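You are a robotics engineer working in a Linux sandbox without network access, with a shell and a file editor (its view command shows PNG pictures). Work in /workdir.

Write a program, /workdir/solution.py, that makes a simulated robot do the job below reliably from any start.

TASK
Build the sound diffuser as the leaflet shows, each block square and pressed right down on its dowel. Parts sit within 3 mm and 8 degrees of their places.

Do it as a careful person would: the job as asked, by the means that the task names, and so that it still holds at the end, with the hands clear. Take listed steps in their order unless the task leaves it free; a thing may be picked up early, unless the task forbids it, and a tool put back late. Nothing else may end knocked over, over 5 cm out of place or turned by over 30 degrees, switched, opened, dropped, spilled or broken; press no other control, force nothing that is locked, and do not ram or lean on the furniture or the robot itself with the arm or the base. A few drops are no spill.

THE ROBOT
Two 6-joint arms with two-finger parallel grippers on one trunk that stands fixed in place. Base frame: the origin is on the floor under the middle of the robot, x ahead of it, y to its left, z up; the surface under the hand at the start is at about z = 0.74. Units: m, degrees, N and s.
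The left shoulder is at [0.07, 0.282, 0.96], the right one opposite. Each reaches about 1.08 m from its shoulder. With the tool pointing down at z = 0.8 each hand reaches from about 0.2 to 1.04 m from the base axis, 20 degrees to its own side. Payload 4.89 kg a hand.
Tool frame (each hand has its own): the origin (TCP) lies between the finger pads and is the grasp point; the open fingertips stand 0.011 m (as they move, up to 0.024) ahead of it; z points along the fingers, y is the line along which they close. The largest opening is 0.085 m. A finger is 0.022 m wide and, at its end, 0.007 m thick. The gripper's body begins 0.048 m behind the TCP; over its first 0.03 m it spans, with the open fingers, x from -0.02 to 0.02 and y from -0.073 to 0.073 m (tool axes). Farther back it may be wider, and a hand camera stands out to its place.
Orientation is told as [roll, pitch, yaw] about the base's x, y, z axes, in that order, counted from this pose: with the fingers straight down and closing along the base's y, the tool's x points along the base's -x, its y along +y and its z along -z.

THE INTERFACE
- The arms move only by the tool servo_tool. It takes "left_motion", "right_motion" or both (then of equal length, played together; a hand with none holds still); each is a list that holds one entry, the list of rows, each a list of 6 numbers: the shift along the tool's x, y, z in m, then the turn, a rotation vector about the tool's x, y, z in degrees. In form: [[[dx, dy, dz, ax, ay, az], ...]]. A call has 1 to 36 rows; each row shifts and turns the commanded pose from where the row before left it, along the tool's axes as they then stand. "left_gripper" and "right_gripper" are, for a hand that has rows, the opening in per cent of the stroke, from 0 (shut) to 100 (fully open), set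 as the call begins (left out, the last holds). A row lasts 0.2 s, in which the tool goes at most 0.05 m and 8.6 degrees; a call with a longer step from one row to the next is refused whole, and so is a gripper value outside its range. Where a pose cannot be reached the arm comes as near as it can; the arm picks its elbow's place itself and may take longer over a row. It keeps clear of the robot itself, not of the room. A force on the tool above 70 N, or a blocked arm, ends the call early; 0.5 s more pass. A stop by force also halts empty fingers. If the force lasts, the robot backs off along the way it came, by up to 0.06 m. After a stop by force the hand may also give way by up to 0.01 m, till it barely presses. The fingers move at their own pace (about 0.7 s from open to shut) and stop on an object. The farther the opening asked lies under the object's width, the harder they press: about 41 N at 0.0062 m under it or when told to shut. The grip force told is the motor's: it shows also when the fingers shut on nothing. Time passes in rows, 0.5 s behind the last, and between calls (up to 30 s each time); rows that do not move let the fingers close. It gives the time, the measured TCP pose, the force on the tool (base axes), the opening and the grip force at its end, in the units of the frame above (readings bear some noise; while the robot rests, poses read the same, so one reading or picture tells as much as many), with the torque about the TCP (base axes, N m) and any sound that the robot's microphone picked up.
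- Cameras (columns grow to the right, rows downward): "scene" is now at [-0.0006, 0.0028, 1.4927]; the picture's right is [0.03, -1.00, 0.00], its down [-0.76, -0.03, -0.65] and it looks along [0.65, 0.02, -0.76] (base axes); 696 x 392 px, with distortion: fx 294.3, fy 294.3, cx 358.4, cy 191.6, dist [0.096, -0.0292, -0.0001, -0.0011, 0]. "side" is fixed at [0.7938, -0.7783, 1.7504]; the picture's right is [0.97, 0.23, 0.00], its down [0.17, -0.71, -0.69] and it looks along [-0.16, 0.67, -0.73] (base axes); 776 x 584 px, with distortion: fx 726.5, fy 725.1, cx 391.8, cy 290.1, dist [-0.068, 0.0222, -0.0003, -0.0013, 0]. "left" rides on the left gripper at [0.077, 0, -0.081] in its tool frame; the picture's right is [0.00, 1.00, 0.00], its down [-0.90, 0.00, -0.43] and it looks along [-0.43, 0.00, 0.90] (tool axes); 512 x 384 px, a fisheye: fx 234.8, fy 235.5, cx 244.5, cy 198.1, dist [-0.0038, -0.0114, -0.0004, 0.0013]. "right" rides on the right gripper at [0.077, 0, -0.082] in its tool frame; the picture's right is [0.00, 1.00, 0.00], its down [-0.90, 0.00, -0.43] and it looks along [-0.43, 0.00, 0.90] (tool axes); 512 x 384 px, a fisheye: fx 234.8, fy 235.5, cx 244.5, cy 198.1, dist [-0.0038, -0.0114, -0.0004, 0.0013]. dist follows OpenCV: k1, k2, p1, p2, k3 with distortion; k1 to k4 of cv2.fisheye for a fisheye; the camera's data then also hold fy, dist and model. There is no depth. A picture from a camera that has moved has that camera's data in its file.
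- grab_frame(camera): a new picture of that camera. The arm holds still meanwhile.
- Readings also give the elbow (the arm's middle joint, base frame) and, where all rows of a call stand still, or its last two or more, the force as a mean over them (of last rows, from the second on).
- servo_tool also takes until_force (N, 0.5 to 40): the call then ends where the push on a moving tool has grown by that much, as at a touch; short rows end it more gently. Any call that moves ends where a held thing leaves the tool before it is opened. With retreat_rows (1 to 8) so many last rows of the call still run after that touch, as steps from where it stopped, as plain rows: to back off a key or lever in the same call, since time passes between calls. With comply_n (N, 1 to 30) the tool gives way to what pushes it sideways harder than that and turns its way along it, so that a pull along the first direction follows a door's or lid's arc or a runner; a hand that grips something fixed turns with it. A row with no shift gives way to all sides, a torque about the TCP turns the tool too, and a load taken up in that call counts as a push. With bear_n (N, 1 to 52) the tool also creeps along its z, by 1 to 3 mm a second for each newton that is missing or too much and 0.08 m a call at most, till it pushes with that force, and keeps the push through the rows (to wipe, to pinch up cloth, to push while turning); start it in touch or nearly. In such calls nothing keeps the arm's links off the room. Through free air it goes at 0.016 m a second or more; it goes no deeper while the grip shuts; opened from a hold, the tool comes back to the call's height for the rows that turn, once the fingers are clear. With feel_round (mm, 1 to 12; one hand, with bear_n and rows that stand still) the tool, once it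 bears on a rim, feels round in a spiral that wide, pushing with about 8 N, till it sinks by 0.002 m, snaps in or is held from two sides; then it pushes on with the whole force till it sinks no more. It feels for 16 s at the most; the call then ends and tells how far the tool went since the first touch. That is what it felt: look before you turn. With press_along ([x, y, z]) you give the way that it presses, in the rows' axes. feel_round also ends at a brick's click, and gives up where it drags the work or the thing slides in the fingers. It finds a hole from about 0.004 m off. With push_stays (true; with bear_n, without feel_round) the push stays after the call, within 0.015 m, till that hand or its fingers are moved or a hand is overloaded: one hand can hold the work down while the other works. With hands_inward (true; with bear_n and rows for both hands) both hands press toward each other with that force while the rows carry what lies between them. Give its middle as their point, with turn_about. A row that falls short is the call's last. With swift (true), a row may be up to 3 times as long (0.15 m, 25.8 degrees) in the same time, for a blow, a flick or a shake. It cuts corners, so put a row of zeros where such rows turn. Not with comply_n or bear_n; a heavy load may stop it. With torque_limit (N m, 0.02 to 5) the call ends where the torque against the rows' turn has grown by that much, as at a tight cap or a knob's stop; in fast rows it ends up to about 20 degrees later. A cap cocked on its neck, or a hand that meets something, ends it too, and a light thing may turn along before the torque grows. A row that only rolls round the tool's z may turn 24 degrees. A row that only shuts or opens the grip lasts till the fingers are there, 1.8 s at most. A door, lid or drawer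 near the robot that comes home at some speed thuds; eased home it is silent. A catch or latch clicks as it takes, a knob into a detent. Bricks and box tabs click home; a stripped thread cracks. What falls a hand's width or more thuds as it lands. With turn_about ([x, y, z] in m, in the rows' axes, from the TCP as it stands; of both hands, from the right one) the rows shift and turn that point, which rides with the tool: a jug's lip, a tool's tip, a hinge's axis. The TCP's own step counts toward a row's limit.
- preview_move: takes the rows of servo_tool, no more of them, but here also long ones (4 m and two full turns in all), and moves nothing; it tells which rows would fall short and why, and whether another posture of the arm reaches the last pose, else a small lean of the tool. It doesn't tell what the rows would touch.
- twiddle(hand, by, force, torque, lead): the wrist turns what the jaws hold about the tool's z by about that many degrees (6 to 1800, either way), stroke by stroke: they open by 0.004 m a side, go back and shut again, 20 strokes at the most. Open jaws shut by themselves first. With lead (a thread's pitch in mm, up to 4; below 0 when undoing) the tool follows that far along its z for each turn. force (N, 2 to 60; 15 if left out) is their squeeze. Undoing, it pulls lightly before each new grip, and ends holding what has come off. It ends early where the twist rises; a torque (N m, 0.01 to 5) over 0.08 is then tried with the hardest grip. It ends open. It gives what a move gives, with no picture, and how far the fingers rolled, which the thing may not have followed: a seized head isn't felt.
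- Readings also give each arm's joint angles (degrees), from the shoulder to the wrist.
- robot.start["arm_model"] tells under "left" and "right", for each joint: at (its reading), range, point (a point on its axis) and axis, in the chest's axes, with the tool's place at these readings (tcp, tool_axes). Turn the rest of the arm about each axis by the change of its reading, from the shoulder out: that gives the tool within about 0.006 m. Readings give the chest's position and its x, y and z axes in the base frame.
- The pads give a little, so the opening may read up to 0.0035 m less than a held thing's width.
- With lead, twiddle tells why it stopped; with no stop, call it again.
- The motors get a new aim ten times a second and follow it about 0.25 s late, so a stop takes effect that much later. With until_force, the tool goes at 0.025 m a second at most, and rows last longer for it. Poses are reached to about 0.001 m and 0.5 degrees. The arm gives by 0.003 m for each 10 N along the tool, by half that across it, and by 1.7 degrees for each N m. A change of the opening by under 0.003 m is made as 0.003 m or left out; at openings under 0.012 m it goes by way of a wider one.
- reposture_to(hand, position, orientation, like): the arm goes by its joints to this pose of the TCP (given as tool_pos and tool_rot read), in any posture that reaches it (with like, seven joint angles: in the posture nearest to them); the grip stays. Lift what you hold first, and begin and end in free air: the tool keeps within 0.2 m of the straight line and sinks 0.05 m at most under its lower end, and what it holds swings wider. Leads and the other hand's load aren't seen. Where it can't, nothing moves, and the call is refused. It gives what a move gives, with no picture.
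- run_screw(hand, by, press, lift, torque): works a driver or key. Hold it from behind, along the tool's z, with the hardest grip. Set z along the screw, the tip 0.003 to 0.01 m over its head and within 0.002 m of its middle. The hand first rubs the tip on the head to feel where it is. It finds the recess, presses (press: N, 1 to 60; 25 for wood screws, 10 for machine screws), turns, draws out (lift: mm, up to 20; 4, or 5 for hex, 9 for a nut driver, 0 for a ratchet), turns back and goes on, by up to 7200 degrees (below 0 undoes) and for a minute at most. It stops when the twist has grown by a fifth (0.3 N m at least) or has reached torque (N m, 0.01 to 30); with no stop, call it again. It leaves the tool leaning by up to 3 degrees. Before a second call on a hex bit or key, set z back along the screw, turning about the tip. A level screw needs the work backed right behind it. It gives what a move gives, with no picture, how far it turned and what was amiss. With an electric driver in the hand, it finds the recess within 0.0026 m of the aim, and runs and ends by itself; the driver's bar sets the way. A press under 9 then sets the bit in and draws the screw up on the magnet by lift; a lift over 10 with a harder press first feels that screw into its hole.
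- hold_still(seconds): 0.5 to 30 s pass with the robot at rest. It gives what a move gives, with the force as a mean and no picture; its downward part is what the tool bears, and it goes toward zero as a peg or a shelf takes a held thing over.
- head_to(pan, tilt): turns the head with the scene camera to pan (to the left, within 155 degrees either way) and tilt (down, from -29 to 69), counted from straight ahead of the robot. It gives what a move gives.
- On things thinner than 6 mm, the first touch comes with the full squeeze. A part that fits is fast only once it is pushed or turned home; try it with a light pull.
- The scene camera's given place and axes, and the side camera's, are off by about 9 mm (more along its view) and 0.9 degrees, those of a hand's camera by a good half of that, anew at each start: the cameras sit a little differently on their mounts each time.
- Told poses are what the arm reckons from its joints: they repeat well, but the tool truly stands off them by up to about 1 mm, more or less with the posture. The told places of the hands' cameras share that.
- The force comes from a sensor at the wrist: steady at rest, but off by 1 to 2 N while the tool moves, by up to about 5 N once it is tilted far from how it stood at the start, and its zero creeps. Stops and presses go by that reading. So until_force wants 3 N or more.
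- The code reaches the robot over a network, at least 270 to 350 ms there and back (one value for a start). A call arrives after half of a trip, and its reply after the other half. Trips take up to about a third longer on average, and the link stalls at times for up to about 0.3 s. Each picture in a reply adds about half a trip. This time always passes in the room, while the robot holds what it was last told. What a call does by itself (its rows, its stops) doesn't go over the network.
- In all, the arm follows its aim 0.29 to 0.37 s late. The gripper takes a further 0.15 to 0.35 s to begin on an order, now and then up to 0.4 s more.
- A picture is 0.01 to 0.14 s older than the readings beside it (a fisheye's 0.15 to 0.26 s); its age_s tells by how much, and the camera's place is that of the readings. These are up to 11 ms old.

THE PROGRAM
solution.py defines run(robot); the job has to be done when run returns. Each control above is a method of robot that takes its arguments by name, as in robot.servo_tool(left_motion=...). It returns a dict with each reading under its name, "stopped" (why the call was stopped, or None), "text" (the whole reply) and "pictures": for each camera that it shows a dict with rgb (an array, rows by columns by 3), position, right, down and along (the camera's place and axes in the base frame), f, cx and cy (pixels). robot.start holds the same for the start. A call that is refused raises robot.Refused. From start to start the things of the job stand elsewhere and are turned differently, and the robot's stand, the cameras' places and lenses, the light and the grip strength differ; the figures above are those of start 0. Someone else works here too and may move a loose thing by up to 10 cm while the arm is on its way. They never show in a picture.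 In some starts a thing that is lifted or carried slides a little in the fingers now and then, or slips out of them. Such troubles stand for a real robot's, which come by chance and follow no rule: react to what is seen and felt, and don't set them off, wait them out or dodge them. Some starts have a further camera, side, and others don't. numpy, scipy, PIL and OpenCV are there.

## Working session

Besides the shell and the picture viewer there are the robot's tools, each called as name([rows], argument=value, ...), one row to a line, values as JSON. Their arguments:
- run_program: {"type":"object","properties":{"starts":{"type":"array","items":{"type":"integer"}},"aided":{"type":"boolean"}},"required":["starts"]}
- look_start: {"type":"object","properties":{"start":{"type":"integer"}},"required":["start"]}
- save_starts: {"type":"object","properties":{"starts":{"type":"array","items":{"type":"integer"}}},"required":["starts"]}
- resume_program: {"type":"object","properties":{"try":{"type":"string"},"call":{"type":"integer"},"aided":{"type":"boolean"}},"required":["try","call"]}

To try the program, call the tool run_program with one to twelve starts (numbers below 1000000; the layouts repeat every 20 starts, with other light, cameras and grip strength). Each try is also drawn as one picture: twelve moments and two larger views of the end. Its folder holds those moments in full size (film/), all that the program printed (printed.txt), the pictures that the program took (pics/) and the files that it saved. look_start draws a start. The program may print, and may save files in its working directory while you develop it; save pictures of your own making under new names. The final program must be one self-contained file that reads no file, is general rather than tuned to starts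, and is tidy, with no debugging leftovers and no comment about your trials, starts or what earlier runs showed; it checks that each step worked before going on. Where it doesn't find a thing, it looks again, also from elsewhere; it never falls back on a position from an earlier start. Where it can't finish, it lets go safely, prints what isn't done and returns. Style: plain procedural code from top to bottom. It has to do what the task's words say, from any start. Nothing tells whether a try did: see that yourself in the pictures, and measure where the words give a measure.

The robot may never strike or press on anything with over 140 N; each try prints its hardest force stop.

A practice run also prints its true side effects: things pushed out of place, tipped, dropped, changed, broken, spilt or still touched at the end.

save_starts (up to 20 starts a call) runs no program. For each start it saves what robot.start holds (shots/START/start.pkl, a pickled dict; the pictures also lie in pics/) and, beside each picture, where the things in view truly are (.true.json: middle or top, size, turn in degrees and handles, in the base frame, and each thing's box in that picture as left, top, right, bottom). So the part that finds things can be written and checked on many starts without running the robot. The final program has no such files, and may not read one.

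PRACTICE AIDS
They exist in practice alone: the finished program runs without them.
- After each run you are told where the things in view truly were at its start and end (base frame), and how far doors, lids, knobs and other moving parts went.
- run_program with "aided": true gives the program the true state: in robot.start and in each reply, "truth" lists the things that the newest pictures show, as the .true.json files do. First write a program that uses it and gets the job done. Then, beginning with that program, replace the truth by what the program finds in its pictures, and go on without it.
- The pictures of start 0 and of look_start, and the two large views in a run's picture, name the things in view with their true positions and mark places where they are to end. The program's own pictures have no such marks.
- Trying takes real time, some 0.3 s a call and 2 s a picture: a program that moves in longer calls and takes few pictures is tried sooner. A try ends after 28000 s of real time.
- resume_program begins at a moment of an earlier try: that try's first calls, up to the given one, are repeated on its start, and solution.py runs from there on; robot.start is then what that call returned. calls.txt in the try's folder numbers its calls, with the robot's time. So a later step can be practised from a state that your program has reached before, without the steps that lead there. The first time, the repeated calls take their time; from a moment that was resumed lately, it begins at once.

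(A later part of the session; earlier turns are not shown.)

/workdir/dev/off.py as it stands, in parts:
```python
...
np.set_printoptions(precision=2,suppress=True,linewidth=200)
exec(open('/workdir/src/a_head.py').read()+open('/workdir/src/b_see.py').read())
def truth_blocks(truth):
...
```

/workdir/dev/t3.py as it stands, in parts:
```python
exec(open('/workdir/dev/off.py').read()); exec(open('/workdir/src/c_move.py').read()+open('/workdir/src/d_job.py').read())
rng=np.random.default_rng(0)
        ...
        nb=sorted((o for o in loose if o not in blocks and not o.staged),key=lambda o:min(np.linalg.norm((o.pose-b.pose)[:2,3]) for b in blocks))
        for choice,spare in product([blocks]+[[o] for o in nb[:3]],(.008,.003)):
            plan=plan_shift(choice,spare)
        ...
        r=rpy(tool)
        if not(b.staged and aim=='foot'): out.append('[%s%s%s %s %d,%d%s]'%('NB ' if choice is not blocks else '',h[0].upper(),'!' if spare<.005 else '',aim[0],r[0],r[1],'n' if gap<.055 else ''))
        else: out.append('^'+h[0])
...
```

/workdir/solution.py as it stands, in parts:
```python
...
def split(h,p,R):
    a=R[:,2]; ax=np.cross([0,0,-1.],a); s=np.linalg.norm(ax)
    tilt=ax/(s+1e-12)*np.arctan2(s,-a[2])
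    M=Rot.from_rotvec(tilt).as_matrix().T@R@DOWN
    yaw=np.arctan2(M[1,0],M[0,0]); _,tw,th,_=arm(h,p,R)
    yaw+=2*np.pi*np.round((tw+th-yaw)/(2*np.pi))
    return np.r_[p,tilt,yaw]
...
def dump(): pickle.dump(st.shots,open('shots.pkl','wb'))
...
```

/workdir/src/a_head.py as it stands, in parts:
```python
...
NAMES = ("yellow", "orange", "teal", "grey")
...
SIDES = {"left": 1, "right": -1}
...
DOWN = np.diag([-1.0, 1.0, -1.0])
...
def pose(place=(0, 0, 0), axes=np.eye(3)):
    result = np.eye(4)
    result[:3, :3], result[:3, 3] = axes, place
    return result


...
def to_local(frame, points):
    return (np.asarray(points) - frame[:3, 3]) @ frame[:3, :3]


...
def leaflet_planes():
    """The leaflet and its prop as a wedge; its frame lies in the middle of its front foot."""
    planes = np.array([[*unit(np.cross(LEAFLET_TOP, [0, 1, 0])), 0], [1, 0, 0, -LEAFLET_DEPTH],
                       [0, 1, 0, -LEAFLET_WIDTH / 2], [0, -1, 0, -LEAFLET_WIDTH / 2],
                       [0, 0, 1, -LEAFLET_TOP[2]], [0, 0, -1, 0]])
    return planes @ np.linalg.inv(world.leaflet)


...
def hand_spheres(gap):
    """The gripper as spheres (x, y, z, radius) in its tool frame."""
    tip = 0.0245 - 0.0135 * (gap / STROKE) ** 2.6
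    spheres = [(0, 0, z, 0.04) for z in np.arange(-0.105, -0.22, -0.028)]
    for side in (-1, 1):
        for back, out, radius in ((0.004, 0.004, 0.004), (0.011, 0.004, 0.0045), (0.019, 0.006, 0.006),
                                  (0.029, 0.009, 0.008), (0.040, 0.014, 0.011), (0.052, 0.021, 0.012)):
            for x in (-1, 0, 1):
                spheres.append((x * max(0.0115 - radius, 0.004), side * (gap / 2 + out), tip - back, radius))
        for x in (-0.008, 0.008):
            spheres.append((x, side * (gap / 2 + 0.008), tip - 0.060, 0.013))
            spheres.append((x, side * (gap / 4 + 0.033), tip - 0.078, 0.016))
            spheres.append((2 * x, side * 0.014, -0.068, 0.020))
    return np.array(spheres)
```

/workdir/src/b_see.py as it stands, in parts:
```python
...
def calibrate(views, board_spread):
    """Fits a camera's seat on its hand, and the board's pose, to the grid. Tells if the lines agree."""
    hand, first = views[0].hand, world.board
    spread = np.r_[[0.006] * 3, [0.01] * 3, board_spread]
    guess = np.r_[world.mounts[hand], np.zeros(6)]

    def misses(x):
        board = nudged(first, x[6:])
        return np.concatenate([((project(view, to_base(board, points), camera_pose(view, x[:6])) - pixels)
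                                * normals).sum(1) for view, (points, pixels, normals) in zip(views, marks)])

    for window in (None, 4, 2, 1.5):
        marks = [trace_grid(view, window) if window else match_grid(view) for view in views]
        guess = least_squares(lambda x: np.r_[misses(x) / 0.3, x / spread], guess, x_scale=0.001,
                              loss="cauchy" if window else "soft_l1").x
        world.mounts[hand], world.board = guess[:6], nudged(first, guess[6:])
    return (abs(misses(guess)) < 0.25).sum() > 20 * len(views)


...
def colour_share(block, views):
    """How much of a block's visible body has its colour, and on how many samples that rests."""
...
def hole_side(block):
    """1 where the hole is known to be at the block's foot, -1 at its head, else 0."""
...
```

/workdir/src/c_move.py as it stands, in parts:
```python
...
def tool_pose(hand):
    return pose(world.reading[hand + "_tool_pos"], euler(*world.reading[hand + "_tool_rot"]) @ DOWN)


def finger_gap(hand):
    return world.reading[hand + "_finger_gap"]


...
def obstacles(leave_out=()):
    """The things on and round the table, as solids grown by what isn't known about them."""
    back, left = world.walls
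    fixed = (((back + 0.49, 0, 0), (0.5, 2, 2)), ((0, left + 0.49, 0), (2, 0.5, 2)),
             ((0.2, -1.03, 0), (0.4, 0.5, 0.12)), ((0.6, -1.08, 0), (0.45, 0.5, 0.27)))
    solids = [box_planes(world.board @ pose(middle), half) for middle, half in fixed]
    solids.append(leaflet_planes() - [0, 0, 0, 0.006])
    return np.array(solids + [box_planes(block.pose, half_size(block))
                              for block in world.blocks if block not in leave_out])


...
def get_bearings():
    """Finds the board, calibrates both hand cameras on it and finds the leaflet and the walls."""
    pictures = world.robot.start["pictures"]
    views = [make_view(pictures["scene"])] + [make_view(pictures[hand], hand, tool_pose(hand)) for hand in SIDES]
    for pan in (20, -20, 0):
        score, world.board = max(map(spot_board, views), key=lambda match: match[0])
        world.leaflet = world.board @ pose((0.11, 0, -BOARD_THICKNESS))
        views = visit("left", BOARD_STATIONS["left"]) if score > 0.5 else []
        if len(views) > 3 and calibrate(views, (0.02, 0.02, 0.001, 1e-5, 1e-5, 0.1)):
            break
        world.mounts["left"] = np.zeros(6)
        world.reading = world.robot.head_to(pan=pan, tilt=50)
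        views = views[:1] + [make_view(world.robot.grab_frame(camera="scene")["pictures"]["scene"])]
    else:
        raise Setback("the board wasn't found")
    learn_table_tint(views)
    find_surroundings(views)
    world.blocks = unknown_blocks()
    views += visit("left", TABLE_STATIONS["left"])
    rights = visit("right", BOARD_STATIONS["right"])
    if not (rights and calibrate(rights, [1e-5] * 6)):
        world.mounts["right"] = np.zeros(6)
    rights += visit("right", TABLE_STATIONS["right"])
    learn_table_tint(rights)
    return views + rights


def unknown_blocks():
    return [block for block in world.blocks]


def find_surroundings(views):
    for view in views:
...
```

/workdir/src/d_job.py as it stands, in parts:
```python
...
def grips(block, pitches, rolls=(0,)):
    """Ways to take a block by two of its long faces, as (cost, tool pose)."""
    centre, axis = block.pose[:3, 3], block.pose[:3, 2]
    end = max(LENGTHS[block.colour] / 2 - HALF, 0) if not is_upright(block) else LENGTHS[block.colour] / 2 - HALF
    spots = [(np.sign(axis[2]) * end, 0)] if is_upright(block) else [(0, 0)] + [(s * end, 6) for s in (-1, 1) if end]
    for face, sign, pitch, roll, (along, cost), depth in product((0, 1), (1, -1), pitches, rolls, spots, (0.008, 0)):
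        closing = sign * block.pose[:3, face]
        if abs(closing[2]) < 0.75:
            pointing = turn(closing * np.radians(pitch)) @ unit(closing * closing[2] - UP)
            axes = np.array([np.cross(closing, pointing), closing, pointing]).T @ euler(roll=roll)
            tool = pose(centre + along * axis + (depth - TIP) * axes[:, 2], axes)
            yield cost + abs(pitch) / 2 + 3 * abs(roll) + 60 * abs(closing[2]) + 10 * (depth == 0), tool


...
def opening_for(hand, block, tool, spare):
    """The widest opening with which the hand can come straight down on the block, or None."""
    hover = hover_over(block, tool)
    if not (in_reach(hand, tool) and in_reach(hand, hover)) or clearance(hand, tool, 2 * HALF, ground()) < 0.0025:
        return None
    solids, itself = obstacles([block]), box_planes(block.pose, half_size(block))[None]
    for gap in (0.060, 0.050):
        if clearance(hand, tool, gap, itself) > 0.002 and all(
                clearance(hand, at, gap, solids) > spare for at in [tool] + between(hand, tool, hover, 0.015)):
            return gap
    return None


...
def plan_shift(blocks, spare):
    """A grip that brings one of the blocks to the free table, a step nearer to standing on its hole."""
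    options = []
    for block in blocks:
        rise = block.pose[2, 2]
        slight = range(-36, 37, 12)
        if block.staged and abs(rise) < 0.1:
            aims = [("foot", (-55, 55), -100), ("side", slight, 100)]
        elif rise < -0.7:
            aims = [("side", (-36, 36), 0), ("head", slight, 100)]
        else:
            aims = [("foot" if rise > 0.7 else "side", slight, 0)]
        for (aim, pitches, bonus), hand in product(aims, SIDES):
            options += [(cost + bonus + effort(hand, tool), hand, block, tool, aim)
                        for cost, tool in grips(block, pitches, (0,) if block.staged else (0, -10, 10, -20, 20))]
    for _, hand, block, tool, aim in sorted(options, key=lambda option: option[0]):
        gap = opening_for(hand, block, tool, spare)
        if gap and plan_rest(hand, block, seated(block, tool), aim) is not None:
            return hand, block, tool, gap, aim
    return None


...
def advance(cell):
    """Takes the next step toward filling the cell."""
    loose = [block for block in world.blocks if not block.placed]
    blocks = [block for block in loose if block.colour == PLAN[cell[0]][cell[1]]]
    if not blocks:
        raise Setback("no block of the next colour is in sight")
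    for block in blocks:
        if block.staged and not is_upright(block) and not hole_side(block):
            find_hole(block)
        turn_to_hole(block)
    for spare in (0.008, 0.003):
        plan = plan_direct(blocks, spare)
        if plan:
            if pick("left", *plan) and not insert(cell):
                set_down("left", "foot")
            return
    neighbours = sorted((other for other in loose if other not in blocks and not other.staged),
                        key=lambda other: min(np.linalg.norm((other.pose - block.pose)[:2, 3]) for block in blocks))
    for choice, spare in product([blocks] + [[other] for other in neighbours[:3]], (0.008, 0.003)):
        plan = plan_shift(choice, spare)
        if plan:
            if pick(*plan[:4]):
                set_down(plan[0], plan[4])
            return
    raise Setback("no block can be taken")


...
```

```bash
cd /workdir; python - <<'EOF'
a=open('src/a_head.py').read()
i=a.index('        for x in (-0.008, 0.008):'); j=a.index('    return np.array(spheres)')
a=a[:i]+'''        knuckle, crank = np.array([gap / 2 + 0.021, tip - 0.052]), np.array([0.054 + gap / 25, -0.066 - gap / 5.5])
        for out, z in (crank, (knuckle + crank) / 2):
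            spheres.append((0, side * out, z, 0.013))
        for x in (-0.008, 0.008):
            spheres += [(x, side * (gap / 2 + 0.006), tip - 0.058, 0.012), (x, side * 0.034, -0.078, 0.014),
                        (2 * x, side * 0.014, -0.068, 0.020)]
'''+a[j:]
open('src/a_head.py','w').write(a)
c=open('src/c_move.py').read()
c=c.replace("leaflet_planes() - [0, 0, 0, 0.006]","leaflet_planes() - [0, 0, 0, 0.003]")
open('src/c_move.py','w').write(c)
d=open('src/d_job.py').read()
d=d.replace("slight = range(-36, 37, 12)","slight = range(-48, 49, 12)").replace("yield cost + abs(pitch) / 2 +","yield cost + pitch ** 2 / 50 +").replace("itself) > 0.002","itself) > 0.0015")
d=d.replace("(0.008, 0.003)):\n        plan = plan_shift","(0.008, 0.003, 0.001)):\n        plan = plan_shift")
open('src/d_job.py','w').write(d)
t=open('dev/t3.py').read()
t=t.replace("nb[:3]],(.008,.003))","nb[:3]],(.008,.003,.001))").replace("'!' if spare<.005","'!!' if spare<.002 else '!' if spare<.005")
open('dev/t3.py','w').write(t)
EOF
export OMP_NUM_THREADS=1 OPENBLAS_NUM_THREADS=1; python dev/t3.py 0,1,2,3,4,5,6,7,8,9 > /tmp/a & python dev/t3.py 10,11,12,13,14,15,16,17,18,19 > /tmp/b; wait; cat /tmp/a /tmp/b | sed 's/\[L s 0,0\]/S/g; s/ ^l//g; s/True, //g'
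```

```text
0 [0.67 0.09]  y y y o o S o [L s 0,-12] o t S t [R s 0,12] t [L!! s -10,-24n] t g g g [L s 10,-12n] g 7s
1 [0.62 0.19]  y y y o o S o [L s 10,0] o t t t [L s 0,12] t g g g g 2s
2 [0.72 0.19]  y y y o S o S o S o t t! [L s 0,12n] t [L f 0,-12] t g g g [L f 0,-12] g 4s
3 [0.77 0.19]  y y y! o o o [L s 0,-12] o t tn t [R s 0,0] t g g [L f 0,-12] g [L s 0,-12n] g 2s
4 [0.72 0.09] [False, True] y y y o S o S o [L s 10,36] o S t S t [R f 0,0] t [L s 10,0] t g g [L f 0,-12] g [L f 0,-12] g 7s
5 [0.67 0.09]  y y y o S o [L f 0,-12] o [L s 0,24] o t t!n [L f 0,-24] t [R s 0,0] t gn g g g 3s
6 [0.72 0.09] [False, True] y y y o S o [L s 0,-12] o S o t t [L s 0,-24] t [R f 0,0] t g [L f 0,-12] g S g [L f 0,-24] g 7s
7 [0.67 0.09]  y y y o! S o S o [L f -10,-24n] o t t [L s 0,-12] t [R s 0,0] t g g [L f 0,-12] g [L s 0,-12] g 6s
8 [0.67 0.09]  y y y o o S o [L s 0,36] o t S t [L s 0,12] t [L s 0,-24] t g g gn [L f 0,-12] g 4s
9 [0.62 0.09]  y y y o o [L f 0,-12] o [L s 0,12] o t t [L f 0,-12] t [L s 0,12] t gn g g S g 4s
10 [0.72 0.14]  y y y o o S o [L s 0,12] o t t [L s 0,-12] t [R s 0,12] t g S g [L f 0,-12] g [L s 0,12] g 5s
11 [0.67 0.09]  y y y o o! [L s 0,-12] o [L s 0,12n] o t t [L s 0,12] t [R f 0,0] t gn g [L f 0,-12] g S g 3s
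12 [0.62 0.14]  y y y o o S ^r o [L s 0,-12] o t t [L s 0,0n] t S t g g gn g 2s
13 [0.67 0.09]  y y y! o [L s 0,-12] o [L s 0,-24] o [L! s -20,-12] o t t S t [R f 0,0] t g g g [L s 10,0] g 6s
14 [0.67 0.09]  y y y o on [L s 0,-24] o [L s 10,0] o t t t [L f 0,-24] t g g g g 2s
15 [0.77 0.09] [False, True] y y y o o [L f 0,-12] o [L s 0,-36] o t S t S t [R s 0,0] t g S g [L s 0,-12] g [L f 0,-24] g 5s
16 [0.72 0.09] [False, True] y y y on o o [L f 0,12] o t t S t [L f 0,-24] t g g g [L f 0,-24] g 3s
17 [0.67 0.09]  y y y o o [L s 0,-12] o [L s 0,-12] o t t S t [R s 0,0] t g g g g 3s
18 [0.67 0.09]  y y y on S o [L s 0,-12] o [L f 10,0] o S t S t [L s 0,12] t [L s 0,-12] t g g g g 7s
19 [0.62 0.19]  yn y y o o o [L s 0,-12] o t t t S t g g g [L s 0,12] g 2s
```

```bash
cd /workdir; python - <<'EOF'
c=open('src/c_move.py').read()
c=c.replace("    world.blocks = unknown_blocks()\n","").replace('''def unknown_blocks():
    return [block for block in world.blocks]


''','')
open('src/c_move.py','w').write(c)
b=open('src/b_see.py').read()
b=b.replace("spread = np.r_[[0.006] * 3, [0.01] * 3, board_spread]","spread = np.r_[0.006, 0.006, 0.012, [0.01] * 3, board_spread]")
open('src/b_see.py','w').write(b)
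EOF
cat > dev/hooks.py <<'EOF'

# ======== development hooks ========
import pickle, time, traceback, copy
np.set_printoptions(precision=1, suppress=True, linewidth=200)
_L=open('log.txt','w'); _meta=[]; _T0=time.time(); _n=[0]; _truth=[None]; _worst=[]
def log(*a): print(*a,file=_L,flush=True)
def _rpy(t): return Rotation.from_matrix(t[:3,:3]@DOWN).as_euler('xyz',degrees=True)
def _err(b):
    if not _truth[0]: return ''
    ts=[t for t in _truth[0] if t['name'].startswith(NAMES[b.colour]+' diff')]
    if not ts: return ''
    t=min(ts,key=lambda t:np.linalg.norm(np.array(t['centre'])-b.pose[:3,3]))
    return 'err %s (yaw %s tilt %s)'%((b.pose[:3,3]-t['centre'])*1000,t['yaw'],t['tilt'])
class _Proxy:
    def __init__(s,r): s.r=r; s.start=r.start; s.Refused=r.Refused
    def __getattr__(s,k):
        def f(**kw):
            r=getattr(s.r,k)(**kw); _n[0]+=1
            if k=='grab_frame':
                _truth[0]=r.get('truth'); h=kw['camera']; p=r['pictures'][h]
                _meta.append(dict(n=_n[0],hand=h,tool=tool_pose(h) if h in SIDES else None,gap=finger_gap(h) if h in SIDES else 0,truth=_truth[0],
                   jpg=cv2.imencode('.png',p['rgb'])[1],lens={a:b for a,b in p.items() if a!='rgb'},
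                   blocks=[(b.colour,b.pose.copy(),b.placed,b is world.held) for b in world.blocks],
                   world={a:copy.deepcopy(getattr(world,a,None)) for a in ('board','mounts','tints','leaflet','walls')}))
                log(' ',_n[0],'pic',len(_meta)-1,h)
            elif k=='servo_tool':
                h='left' if 'left_motion' in kw else 'right'
                extra=[l for l in r['text'].split('\n') if l and not l.startswith(('left','right','time','chest','head','stopped'))]
                log(' ',_n[0],h[0],len(kw[h+'_motion'][0]),{a[-5:]:round(b) for a,b in kw.items() if 'motion' not in a} or '',np.array(r[h+'_tool_pos'])*1000,np.array(r[h+'_tool_rot']),'F',np.array(r[h+'_force']),'g%.1f'%(r[h+'_finger_gap']*1000),(r['stopped'] or '')[:70],extra or '','t%.0f/%.0f'%(r['time'],time.time()-_T0))
            return r
        return f
def _wrap(name,after):
    g=globals()[name]
    def f(*a,**k):
        r=g(*a,**k); after(r,*a,**k); return r
    globals()[name]=f
def _pre(name,before):
    g=globals()[name]
    def f(*a,**k):
        before(*a,**k); return g(*a,**k)
    globals()[name]=f
_wrap('calibrate',lambda r,v,s:log('CAL',v[0].hand,len(v),r,world.board[:3,3]*1000,world.mounts[v[0].hand]*1000))
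_wrap('find_surroundings',lambda r,v:log('SUR',len(v),world.walls*1000,to_local(world.board,world.leaflet[:3,3])*1000))
_wrap('find_blocks',lambda r,v:log('BLOCKS',len(world.blocks),*['\n    %s %s up%.1f h%d %.2f %s'%(NAMES[b.colour],b.pose[:3,3]*1000,b.pose[2,2],hole_side(b),getattr(b,'fit',0),_err(b)) for b in world.blocks if not b.placed]))
_pre('pick',lambda h,b,t,g:log('PICK',h,NAMES[b.colour],b.pose[:3,3]*1000,'up%.1f'%b.pose[2,2],'staged' if b.staged else '',_rpy(t),g))
_pre('insert',lambda c:log('INSERT',c))
_wrap('insert',lambda r,c:log('INSERTED',r))
_pre('set_down',lambda h,a:log('SETDOWN',a))
_pre('press_home',lambda *a:log('PRESS_HOME'))
_wrap('find_hole',lambda r,b:log('HOLE',hole_side(b),[np.array(s).T.round(2).tolist() for s in b.spots]))
_fe=fit_edges
def fit_edges(b,v,*a):
    p=b.pose.copy(); r=_fe(b,v,*a)
    if len(v)==1 and (b is not world.held or len(a[-1])==3 and a[-1][0]==3):
        d=np.linalg.inv(v[0].tool); log('    fit %.2f'%r,'share %.2f'%colour_share(b,v)[0],'moved',(d@b.pose-d@p)[:3,3]*1000,Rotation.from_matrix((d@b.pose)[:3,:3]@(d@p)[:3,:3].T).as_rotvec(degrees=True),_err(b))
    return r
_wrap('check_hold',lambda r,h:log('    HOLD',r,world.seat[:3,3]*1000,world.seat[:3,2]*57.3,_err(world.held)))
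_pre('check_scene',lambda v:log('    scene',sorted([(round(float(s),2),NAMES[b.colour][0],int(c)) for b in world.blocks if b is not world.held and np.linalg.norm(b.pose[:3,3]-v.tool[:3,3])<.25 for s,c in [colour_share(b,[v])] if c>32])[:2]))
_S=Setback
class Setback(_S):
    def __init__(s,m): log('SETBACK',m); super().__init__(m)
_run=run
def run(robot):
    try: _run(_Proxy(robot))
    except Exception: log(traceback.format_exc()); print(traceback.format_exc()[-600:])
    finally:
        pickle.dump(_meta,open('meta.pkl','wb')); print('calls',_n[0],'pics',len(_meta),'real',round(time.time()-_T0))
EOF
cat > build.sh <<'EOF'
#!/bin/bash
cd /workdir; cat src/a_head.py src/b_see.py src/c_move.py src/d_job.py > solution.py
[ "$1" = final ] || cat dev/hooks.py >> solution.py
python -m py_compile solution.py; wc -l solution.py
EOF
chmod +x build.sh; ./build.sh; df -h /workdir | tail -1
```

```text
1258 solution.py
/dev/vda        252G  1.7G   80G   2% /
```

run_program(starts=[1], aided=true)

```text
start 1: the program ran to its end; ended at 768 s after 322 calls; force stops 0; side effects: none; picture: runs/006_start1/film.png
truly, at the start (base frame, m): yellow diffuser block middle [0.452, 0.329, 0.755], turned -95.0 degrees; yellow diffuser block middle [0.453, 0.111, 0.755], turned -18.0 degrees; yellow diffuser block middle [0.512, 0.306, 0.755], turned -102.0 degrees; orange diffuser block middle [0.636, 0.447, 0.767], turned -99.0 degrees; orange diffuser block middle [0.517, -0.005, 0.767], turned -49.0 degrees; orange diffuser block middle [0.693, 0.539, 0.759], turned 171.0 degrees; orange diffuser block middle [0.543, -0.13, 0.759], turned 62.0 degrees; teal diffuser block middle [0.567, 0.538, 0.78], turned -101.0 degrees; teal diffuser block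 middle [0.656, -0.164, 0.78], turned -80.0 degrees; teal diffuser block middle [0.614, 0.346, 0.759], turned 69.0 degrees; teal diffuser block middle [0.604, 0.03, 0.78], turned -95.0 degrees; grey diffuser block middle [0.703, 0.318, 0.792], turned -99.0 degrees; grey diffuser block middle [0.685, 0.035, 0.792], turned -76.0 degrees; grey diffuser block middle [0.783, 0.386, 0.792], turned -113.0 degrees; grey diffuser block middle [0.704, -0.034, 0.792], turned -104.0 degrees; diffuser leaflet middle [0.852, 0.12, 0.873], turned -94.0 degrees
truly, at the end (base frame, m): yellow diffuser block middle [0.597, 0.25, 0.767], turned -90.0 degrees; yellow diffuser block middle [0.637, 0.13, 0.767], turned 0.0 degrees; yellow diffuser block middle [0.557, 0.21, 0.767], turned -179.0 degrees; orange diffuser block middle [0.637, 0.21, 0.78], turned -90.0 degrees; orange diffuser block middle [0.677, 0.17, 0.78], turned 0.0 degrees; orange diffuser block middle [0.557, 0.25, 0.78], turned 90.0 degrees; orange diffuser block middle [0.597, 0.13, 0.78], turned 90.0 degrees; teal diffuser block middle [0.637, 0.17, 0.792], turned -90.0 degrees; teal diffuser block middle [0.598, 0.21, 0.792], turned 0.0 degrees; teal diffuser block middle [0.557, 0.13, 0.792], turned 90.0 degrees; teal diffuser block middle [0.677, 0.25, 0.792], turned -90.0 degrees; grey diffuser block middle [0.678, 0.13, 0.805], turned -90.0 degrees; grey diffuser block middle [0.558, 0.17, 0.805], turned -90.0 degrees; grey diffuser block middle [0.638, 0.251, 0.805], turned -90.0 degrees; grey diffuser block middle [0.677, 0.21, 0.805], turned -89.0 degrees; preamp valve middle [0.565, -0.392, 0.775], turned -90.0 degrees
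Not done: []
calls 322 pics 62 real 417
```

View /workdir/runs/006_start1/film.png

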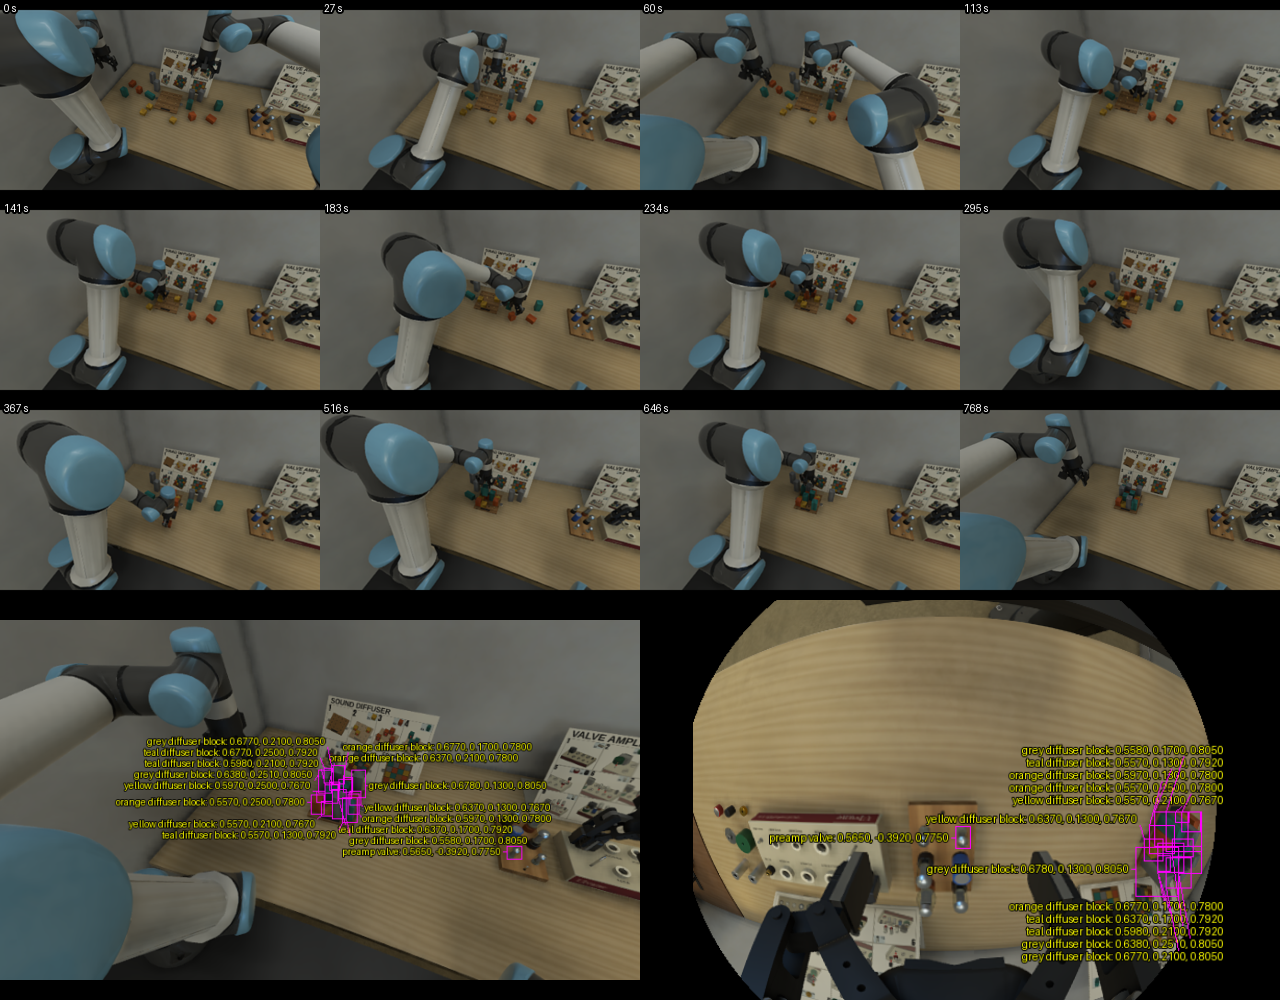

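```bash
cd /workdir; wc -l src/*; f=runs/006_start1/log.txt; grep -vE '^  [0-9]' $f | cut -c1-170 | head -60; echo; awk '/^PICK/{n++} n==9' $f | cut -c1-220; grep -c snap $f; grep -E 'HOLE|SETB|PRESS' $f
```

```text
  142 src/a_head.py
  451 src/b_see.py
  263 src/c_move.py
  335 src/d_job.py
 1191 total
CAL left 6 True [616.8 189.7 752.1] [ 3.8 -2.2  3.7 -5.3  3.5  0.7]
SUR 6 [700. 500.] [140.8 -66.  -12. ]
CAL right 3 True [616.8 190.  752.1] [-2.5 -0.7 -7.5  4.2 10.6 -2.5]
SUR 16 [380. 496.] [140.1 -64.  -12. ]
BLOCKS 15 
    grey [702.8 318.8 792.2] up1.0 h0 1.76 err [-0.2  0.8  0.2] (yaw -99.0 tilt 0) 
    teal [604.2  29.7 780. ] up1.0 h0 1.82 err [ 0.2 -0.3  0. ] (yaw -95.0 tilt 0) 
    teal [613.8 345.7 759.6] up0.0 h1 1.77 err [-0.2 -0.3  0.6] (yaw 69.0 tilt 90) 
    yellow [510.8 305.6 754.7] up1.0 h0 1.84 err [-1.2 -0.4 -0.3] (yaw -102.0 tilt 0) 
    grey [783.1 386.5 792.8] up1.0 h0 1.76 err [0.1 0.5 0.8] (yaw -113.0 tilt 0) 
    yellow [451.7 328.4 754.6] up1.0 h0 1.82 err [-0.3 -0.6 -0.4] (yaw -95.0 tilt 0) 
    grey [704.6 -33.6 792.4] up1.0 h0 1.85 err [0.6 0.4 0.4] (yaw -104.0 tilt 0) 
    grey [685.5  34.7 792.9] up1.0 h0 1.80 err [ 0.5 -0.3  0.9] (yaw -76.0 tilt 0) 
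    orange [518.3  -5.8 766.9] up1.0 h0 1.87 err [ 1.3 -0.8 -0.1] (yaw -49.0 tilt 0) 
    orange [692.3 539.5 759.8] up-0.0 h0 1.82 err [-0.7  0.5  0.8] (yaw 171.0 tilt 90) 
    teal [565.9 537.6 780. ] up1.0 h0 1.74 err [-1.1 -0.4  0. ] (yaw -101.0 tilt 0) 
    teal [ 657.5 -164.6  779.4] up1.0 h0 1.75 err [ 1.5 -0.6 -0.6] (yaw -80.0 tilt 0) 
    orange [ 543.9 -130.3  758.5] up0.0 h0 1.86 err [ 0.9 -0.3 -0.5] (yaw 62.0 tilt 90) 
    orange [635.3 447.3 767.8] up1.0 h0 1.78 err [-0.7  0.3  0.8] (yaw -99.0 tilt 0) 
    yellow [453.8 110.3 754.8] up1.0 h0 1.86 err [ 0.8 -0.7 -0.2] (yaw -18.0 tilt 0)
PICK left yellow [453.8 110.3 754.8] up1.0  [ -0.   -0.  -17.8] 0.06
    scene [(0.94, 't', 34), (1.0, 'y', 62)]
    fit 0.90 share 1.00 moved [ 0.7  0.  -0. ] [ 0.  -0.  -0.3] err [ 0.1 -0.5 -0.1] (yaw -18.0 tilt 0)
INSERT (1, 3)
    fit 0.80 share 1.00 moved [ 0.3  0.1 -0.1] [ 0.  -0.1 -0. ] err [-0.3 -0.8 -0.3] (yaw 0.0 tilt 0)
    HOLD True [ 0.5  0.1 18.1] [  0.1   0.  -57.3] err [-0.3 -0.8 -0.3] (yaw 0.0 tilt 0)
INSERTED True
PICK left yellow [451.7 328.4 754.6] up1.0  [ 0.1  0.  -4.4] 0.06
    scene [(1.0, 't', 51), (1.0, 't', 64)]
    fit 0.95 share 1.00 moved [-0.9  0.6 -0.1] [-0.  -0.  -0.1] err [ 0.6 -0.1 -0.3] (yaw -95.0 tilt 0)
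INSERT (2, 0)
    fit 0.90 share 1.00 moved [ 0.2  0.  -0.2] [0.  0.2 0. ] err [-0.3 -0.1 -0.1] (yaw -90.0 tilt 0)
    HOLD True [ 0.9  0.  18.9] [ -0.3   0.  -57.3] err [-0.3 -0.1 -0.1] (yaw -90.0 tilt 0)
INSERTED True
PICK left yellow [510.8 305.6 754.7] up1.0  [ 0.1 -0.1 77.8] 0.06
    scene [(1.0, 'g', 37), (1.0, 'y', 64)]
    fit 0.95 share 1.00 moved [ 0.1 -0.7 -0.1] [ 0. -0. -0.] err [-0.5 -0.6 -0.3] (yaw -102.0 tilt 0)
INSERT (3, 1)
    fit 0.75 share 1.00 moved [-0.1  0.  -0.4] [ 0.  -0.1 -0. ] err [ 0.1 -0.7  0.2] (yaw -180.0 tilt 1)
    HOLD True [-0.2  0.  18.7] [  0.2   0.  -57.3] err [ 0.1 -0.7  0.2] (yaw -180.0 tilt 1)
INSERTED True
PICK left orange [518.3  -5.8 766.9] up1.0  [ -0.1  -0.2 -48.7] 0.06
    scene [(0.97, 't', 37), (0.98, 'o', 44)]
    fit 0.96 share 1.00 moved [ 0.3 -0.9 -0. ] [-0.  -0.   0.3] err [ 0.4 -1.2 -0.1] (yaw -49.0 tilt 0)
INSERT (0, 2)
    fit 0.88 share 1.00 moved [0.4 0.1 0. ] [-0.  -0.2  0. ] err [-0.2 -0.2 -0.4] (yaw 0.0 tilt 0)
    HOLD True [-0.3  0.1 31.5] [  0.4  -0.  -57.3] err [-0.2 -0.2 -0.4] (yaw 0.0 tilt 0)
INSERTED True
PICK left orange [635.3 447.3 767.8] up1.0  [ 0.2 -0.1 -9.1] 0.06
    scene [(0.94, 't', 64), (1.0, 'g', 39)]
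    fit 0.96 share 1.00 moved [-0.6 -0.1  0. ] [ 0.  -0.  -0.2] err [-0.2  0.1  0.8] (yaw -99.0 tilt 0)
INSERT (1, 1)
    fit 0.96 share 1.00 moved [-0.  0. -0.] [ 0.  -0.2  0. ] err [-0.3 -0.7  0. ] (yaw -90.0 tilt 1)
    HOLD True [ 0.1  0.  31.7] [  0.3   0.  -57.3] err [-0.3 -0.7  0. ] (yaw -90.0 tilt 1)
PRESS_HOME
INSERTED True
PICK left orange [ 543.9 -130.3  758.5] up0.0  [   0.1   -0.  -117.9] 0.06
    scene [(1.0, 'o', 64), (1.0, 't', 64)]
    fit 0.96 share 1.00 moved [-1.7 -1.2 -0. ] [-0.   0.   0.1] err [-0.9 -1.3 -0.5] (yaw 62.0 tilt 90)
SETDOWN side

PICK left orange [692.3 539.5 759.8] up-0.0  [10.  -0.  -9.5] 0.06
  147 l 16 {'ipper': 71} [691.9 537.7 835. ] [10.   0.1 -9.2] F [-1.   0.8 -0.7] g60.5   t348/193
  148 pic 34 left
    scene [(0.95, 't', 44), (1.0, 'o', 64)]
    fit 0.96 share 1.00 moved [-1.4 -0.5 -0. ] [ 0.   0.  -0.4] err [ 0.6 -0.2  0.8] (yaw 171.0 tilt 90)
  149 l 15 {'force': 5} [692.8 535.8 775.2] [10.   0.1 -9.2] F [-0.4  0.4 -0.9] g60.5   t353/195
  150 l 1 {'ipper': 0} [693.1 535.4 777.1] [10.1  0.1 -9.2] F [-1.1  0.7  3.8] g38.4   t355/197
  151 l 4  [693.6 535.6 831.7] [10.1  0.1 -9.2] F [-0.1  0.9 -1.5] g38.4   t357/197
SETDOWN side
  152 l 17  [415.9 139.6 805.9] [  0.1   0.2 -90. ] F [ 0.   0.3 -0.2] g38.4   t362/200
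  153 pic 35 left
    fit 0.62 share 1.00 moved [-1.1  0.  -1.1] [-0. -0.  0.] err [-0.  -0.4 -1.6] (yaw -173.0 tilt 90)
    HOLD True [-1.2  0.  15.1] [57.3  0.  -0. ] err [-0.  -0.6 -0.2] (yaw -173.0 tilt 90)
  154 l 3  [416.5 140.9 785.4] [  0.   -0.1 -89.5] F [-0.4 -0.3 -0.7] g38.4   t365/203
  155 l 11 {'force': 4} [417.5 140.7 774.1] [  0.    0.1 -89.6] F [ 0.4 -0.1  0.5] g38.4 stopped in row 7 (left hand): the force on the tool changed by as much  t367/204
  156 l 1 {'ipper': 71} [417.4 140.8 774.1] [  0.    0.  -89.6] F [ 0.3  0.3 -0.3] g60.5   t369/205
  157 l 4  [417.4 140.1 832.8] [  0.    0.  -89.6] F [-0.2  0.2 -0.8] g60.5   t371/206
  158 l 8 {'ipper': 100} [417.7 180.  867.5] [  0.  -25.  -90.1] F [ 0.7 -1.4  0.7] g85.2   t373/207
  159 pic 36 left
    scene [(1.0, 'o', 35), (1.0, 'o', 60)]
    fit 0.96 share 1.00 moved [ 0.3  0.1 -0.1] [-0.1 -0.  -0.3] err [ 0.6 -1.2  0.1] (yaw 90.0 tilt 90)
  160 l 32 {'ipper': 100} [418.2  99.6 867. ] [  0.  -25.2  90.7] F [-1.1  2.  -1.2] g85.2   t381/210
  161 pic 37 left
    scene [(1.0, 'o', 60), (1.0, 'o', 64)]
    fit 0.83 share 1.00 moved [-0.2  0.4  0.1] [-0.1 -0.  -0.2] err [ 0.2 -1.   0. ] (yaw 90.0 tilt 90)
HOLE 1 [[[6.32], [0.69]], [[3.71, 6.27], [-0.12, -0.11]]]
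15
PRESS_HOME
HOLE 1 [[[6.26], [0.59]], [[3.76, 3.79, 3.84, 3.35, 2.99, 3.77, 6.23], [-0.16, -0.05, -0.06, -0.12, -0.05, -0.06, -0.14]]]
HOLE 1 [[[6.32], [0.69]], [[3.71, 6.27], [-0.12, -0.11]]]
PRESS_HOME
```

```bash
cd /workdir; f=runs/006_start1/log.txt; awk '/^INSERT /{n++} n==5||n==13||n==15' $f | awk '/^INSERT /{p=1} p{print} /^INSERTED/{p=0}' | sed 's/stopped in row \([0-9]*\).*as much/STOP\1/' | cut -c1-170
```

```text
INSERT (1, 1)
  97 l 9  [635.8 209.4 878.7] [-0.2  0.1 -0.2] F [-0.4  0.5 -0.8] g38.4   t225/130
  98 pic 25 left
    fit 0.96 share 1.00 moved [-0.  0. -0.] [ 0.  -0.2  0. ] err [-0.3 -0.7  0. ] (yaw -90.0 tilt 1)
    HOLD True [ 0.1  0.  31.7] [  0.3   0.  -57.3] err [-0.3 -0.7  0. ] (yaw -90.0 tilt 1)
  99 l 2  [636.8 210.7 869.6] [0.3 0.2 0.4] F [-0.2 -0.4 -0.6] g38.4   t227/131
  100 l 2  [637.1 209.7 870.5] [-0.2  0.1  0.4] F [-0.1  0.1 -0.6] g38.4   t228/132
  101 l 24 {'force': 7} [637.1 209.8 814.5] [-0.2  0.1 -0.1] F [ 0.6 -0.5 -3.7] g38.4 stopped in row 24 (left hand): the force on the tool changed by as muc  t234/135
  102 l 16 {'force': 22} [637.1 209.5 809. ] [ 0.   0.  -0.1] F [-1.5 -0.3 -0.4] g38.4 stopped in row 13 (left hand): the force on the tool changed by as muc ['heard: sna
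  103 l 1 {'ipper': 61} [637.1 209.5 809. ] [ 0.   0.  -0.1] F [-0.7 -0.2 -0.2] g52.4   t239/138
  104 l 3  [637.4 209.8 843.7] [ 0.   0.  -0.1] F [ 0.  -0.5 -0.2] g52.4   t240/138
PRESS_HOME
  105 l 2 {'ipper': 0} [637.1 210.6 855.4] [-0.2  0.4  0.4] F [-0.1  0.4 -0.5] g0.0   t242/139
  106 l 1 {'ipper': 0} [637.1 210.6 855.5] [-0.2  0.4  0.4] F [ 0.1  0.2 -0.7] g0.0   t244/139
  107 l 24 {'force': 35} [637.  209.8 831.1] [ 0.   0.2 -0.1] F [-1.6  0.5  2.6] g0.0 stopped in row 23 (left hand): the force on the tool changed by as muc  t249/142
  108 l 2  [637.  209.5 860.4] [ 0.1 -0.4  0.4] F [ 0.1 -0.1 -0.6] g0.0   t250/143
INSERTED True
INSERT (0, 3)
  275 l 11  [676.8 129.8 951.7] [0.  0.3 0.2] F [ 0.  -0.1 -1.1] g38.4   t660/359
  276 pic 57 left
    fit 0.53 share 1.00 moved [0.2 0.1 0. ] [-0.1  0.1  0. ] err [-0.7 -1.1  4.5] (yaw -90.0 tilt 0)
    HOLD True [-0.9  0.1 62.6] [ -0.5  -0.  -57.3] err [ 0.4 -1.1 -1.9] (yaw -90.0 tilt 0)
  277 l 2  [676.5 131.  952. ] [-0.2 -1.   0.2] F [-0.7  0.2 -0.5] g38.4   t663/362
  278 l 2  [675.1 129.8 951.2] [ 0.2 -0.3  0.2] F [-0.2  0.1 -0.8] g38.4   t665/363
  279 l 2  [676.1 130.1 951. ] [-0.3 -0.5  0.2] F [ 0.  -0.1 -1. ] g38.4   t666/363
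  280 l 32 {'force': 7} [675.5 130.2 876.3] [ 0.1 -0.3  0.2] F [-0.1 -0.6 -4. ] g38.4 stopped in row 30 (left hand): the force on the tool changed by as muc  t673/367
  281 l 2  [675.9 130.2 880.7] [ 0.2 -0.3  0.2] F [ 0.   0.2 -1.6] g38.4   t674/368
  282 l 2  [675.8 130.5 879.6] [-0.1 -0.3  0.2] F [-2.7  0.7  0.2] g38.4   t676/369
  283 l 2  [676.9 130.3 879.8] [-0.1 -0.2  0.2] F [-3.7  0.8 -0.1] g38.4   t677/369
  284 l 2  [677.5 130.1 879.6] [-0.1 -0.5  0.2] F [-3.5 -0.3  2.1] g38.4   t678/370
  285 l 7 {'force': 7} [678.6 129.8 873.9] [ 0.1 -1.1  0.2] F [-0.2 -0.8 -1.4] g38.4 STOP6  t680/371
  286 l 16 {'force': 22} [679.3 129.5 869.9] [ 0.1 -1.4  0.2] F [-0.6 -0.9  1.3] g38.4 stopped in row 12 (left hand): the force on the tool changed by as muc ['heard: sna
  287 l 1 {'ipper': 61} [678.1 130.2 869.9] [ 0.1 -1.4  0.2] F [-0.3  0.2 -0.1] g52.8   t685/374
  288 l 3  [677.9 130.4 904.7] [ 0.1 -1.4  0.2] F [-0.4 -0.1 -0.1] g52.8   t687/375
PRESS_HOME
  289 l 2 {'ipper': 0} [677.3 129.9 905.8] [0.1 0.2 0.2] F [-0.2  0.5 -0.5] g0.0   t689/376
  290 l 1 {'ipper': 0} [677.3 129.9 905.8] [0.1 0.2 0.2] F [-0.5  0.3 -0.6] g0.0   t690/376
  291 l 24 {'force': 35} [677.5 129.5 881.7] [0.  0.6 0.2] F [-2.4  0.1  3.8] g0.0 stopped in row 24 (left hand): the force on the tool changed by as muc  t696/379
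  292 l 2  [676.8 130.5 909.9] [0.1 0.1 0.2] F [ 0.  -0.3 -0.3] g0.0   t697/380
INSERTED True
INSERT (3, 2)
  313 l 11  [556.8 169.2 953.8] [0.3 0.  0.7] F [-0.4  0.6 -1. ] g38.4   t746/406
  314 pic 61 left
    fit 0.84 share 1.00 moved [ 0.1 -0.1  0.2] [ 0.1  0.2 -0. ] err [-0.5 -0.6 -0.1] (yaw -89.0 tilt 1)
    HOLD True [ 0.3 -0.1 56.9] [ -0.4   0.1 -57.3] err [-0.5 -0.6 -0.1] (yaw -89.0 tilt 1)
  315 l 2  [557.  169.1 945.1] [-0.1 -0.6  0.2] F [ 0.1  0.1 -0.9] g38.4   t748/407
  316 l 2  [556.3 170.2 946.3] [-0.1 -0.6  0.2] F [ 0.1  0.  -0.7] g38.4   t750/408
  317 l 2  [557.9 170.3 945.1] [0.3 0.  0.2] F [-0.2  0.1 -0.9] g38.4   t751/409
  318 l 32 {'force': 7} [556.8 169.3 867.9] [ 0.4 -0.4  0.2] F [ 0.  -0.5 -4.2] g38.4 stopped in row 31 (left hand): the force on the tool changed by as muc  t758/413
  319 l 16 {'force': 22} [557.5 169.1 861.7] [ 0.3 -0.6  0.2] F [-1.4  0.3  0.8] g38.4 stopped in row 13 (left hand): the force on the tool changed by as muc ['heard: sna
  320 l 1 {'ipper': 61} [557.4 169.1 861.7] [ 0.3 -0.6  0.2] F [-0.5 -0.5 -0.1] g52.4   t763/415
  321 l 3  [557.7 169.1 896.1] [ 0.3 -0.5  0.2] F [-0.7  0.3 -0.1] g52.4   t765/416
INSERTED True
```

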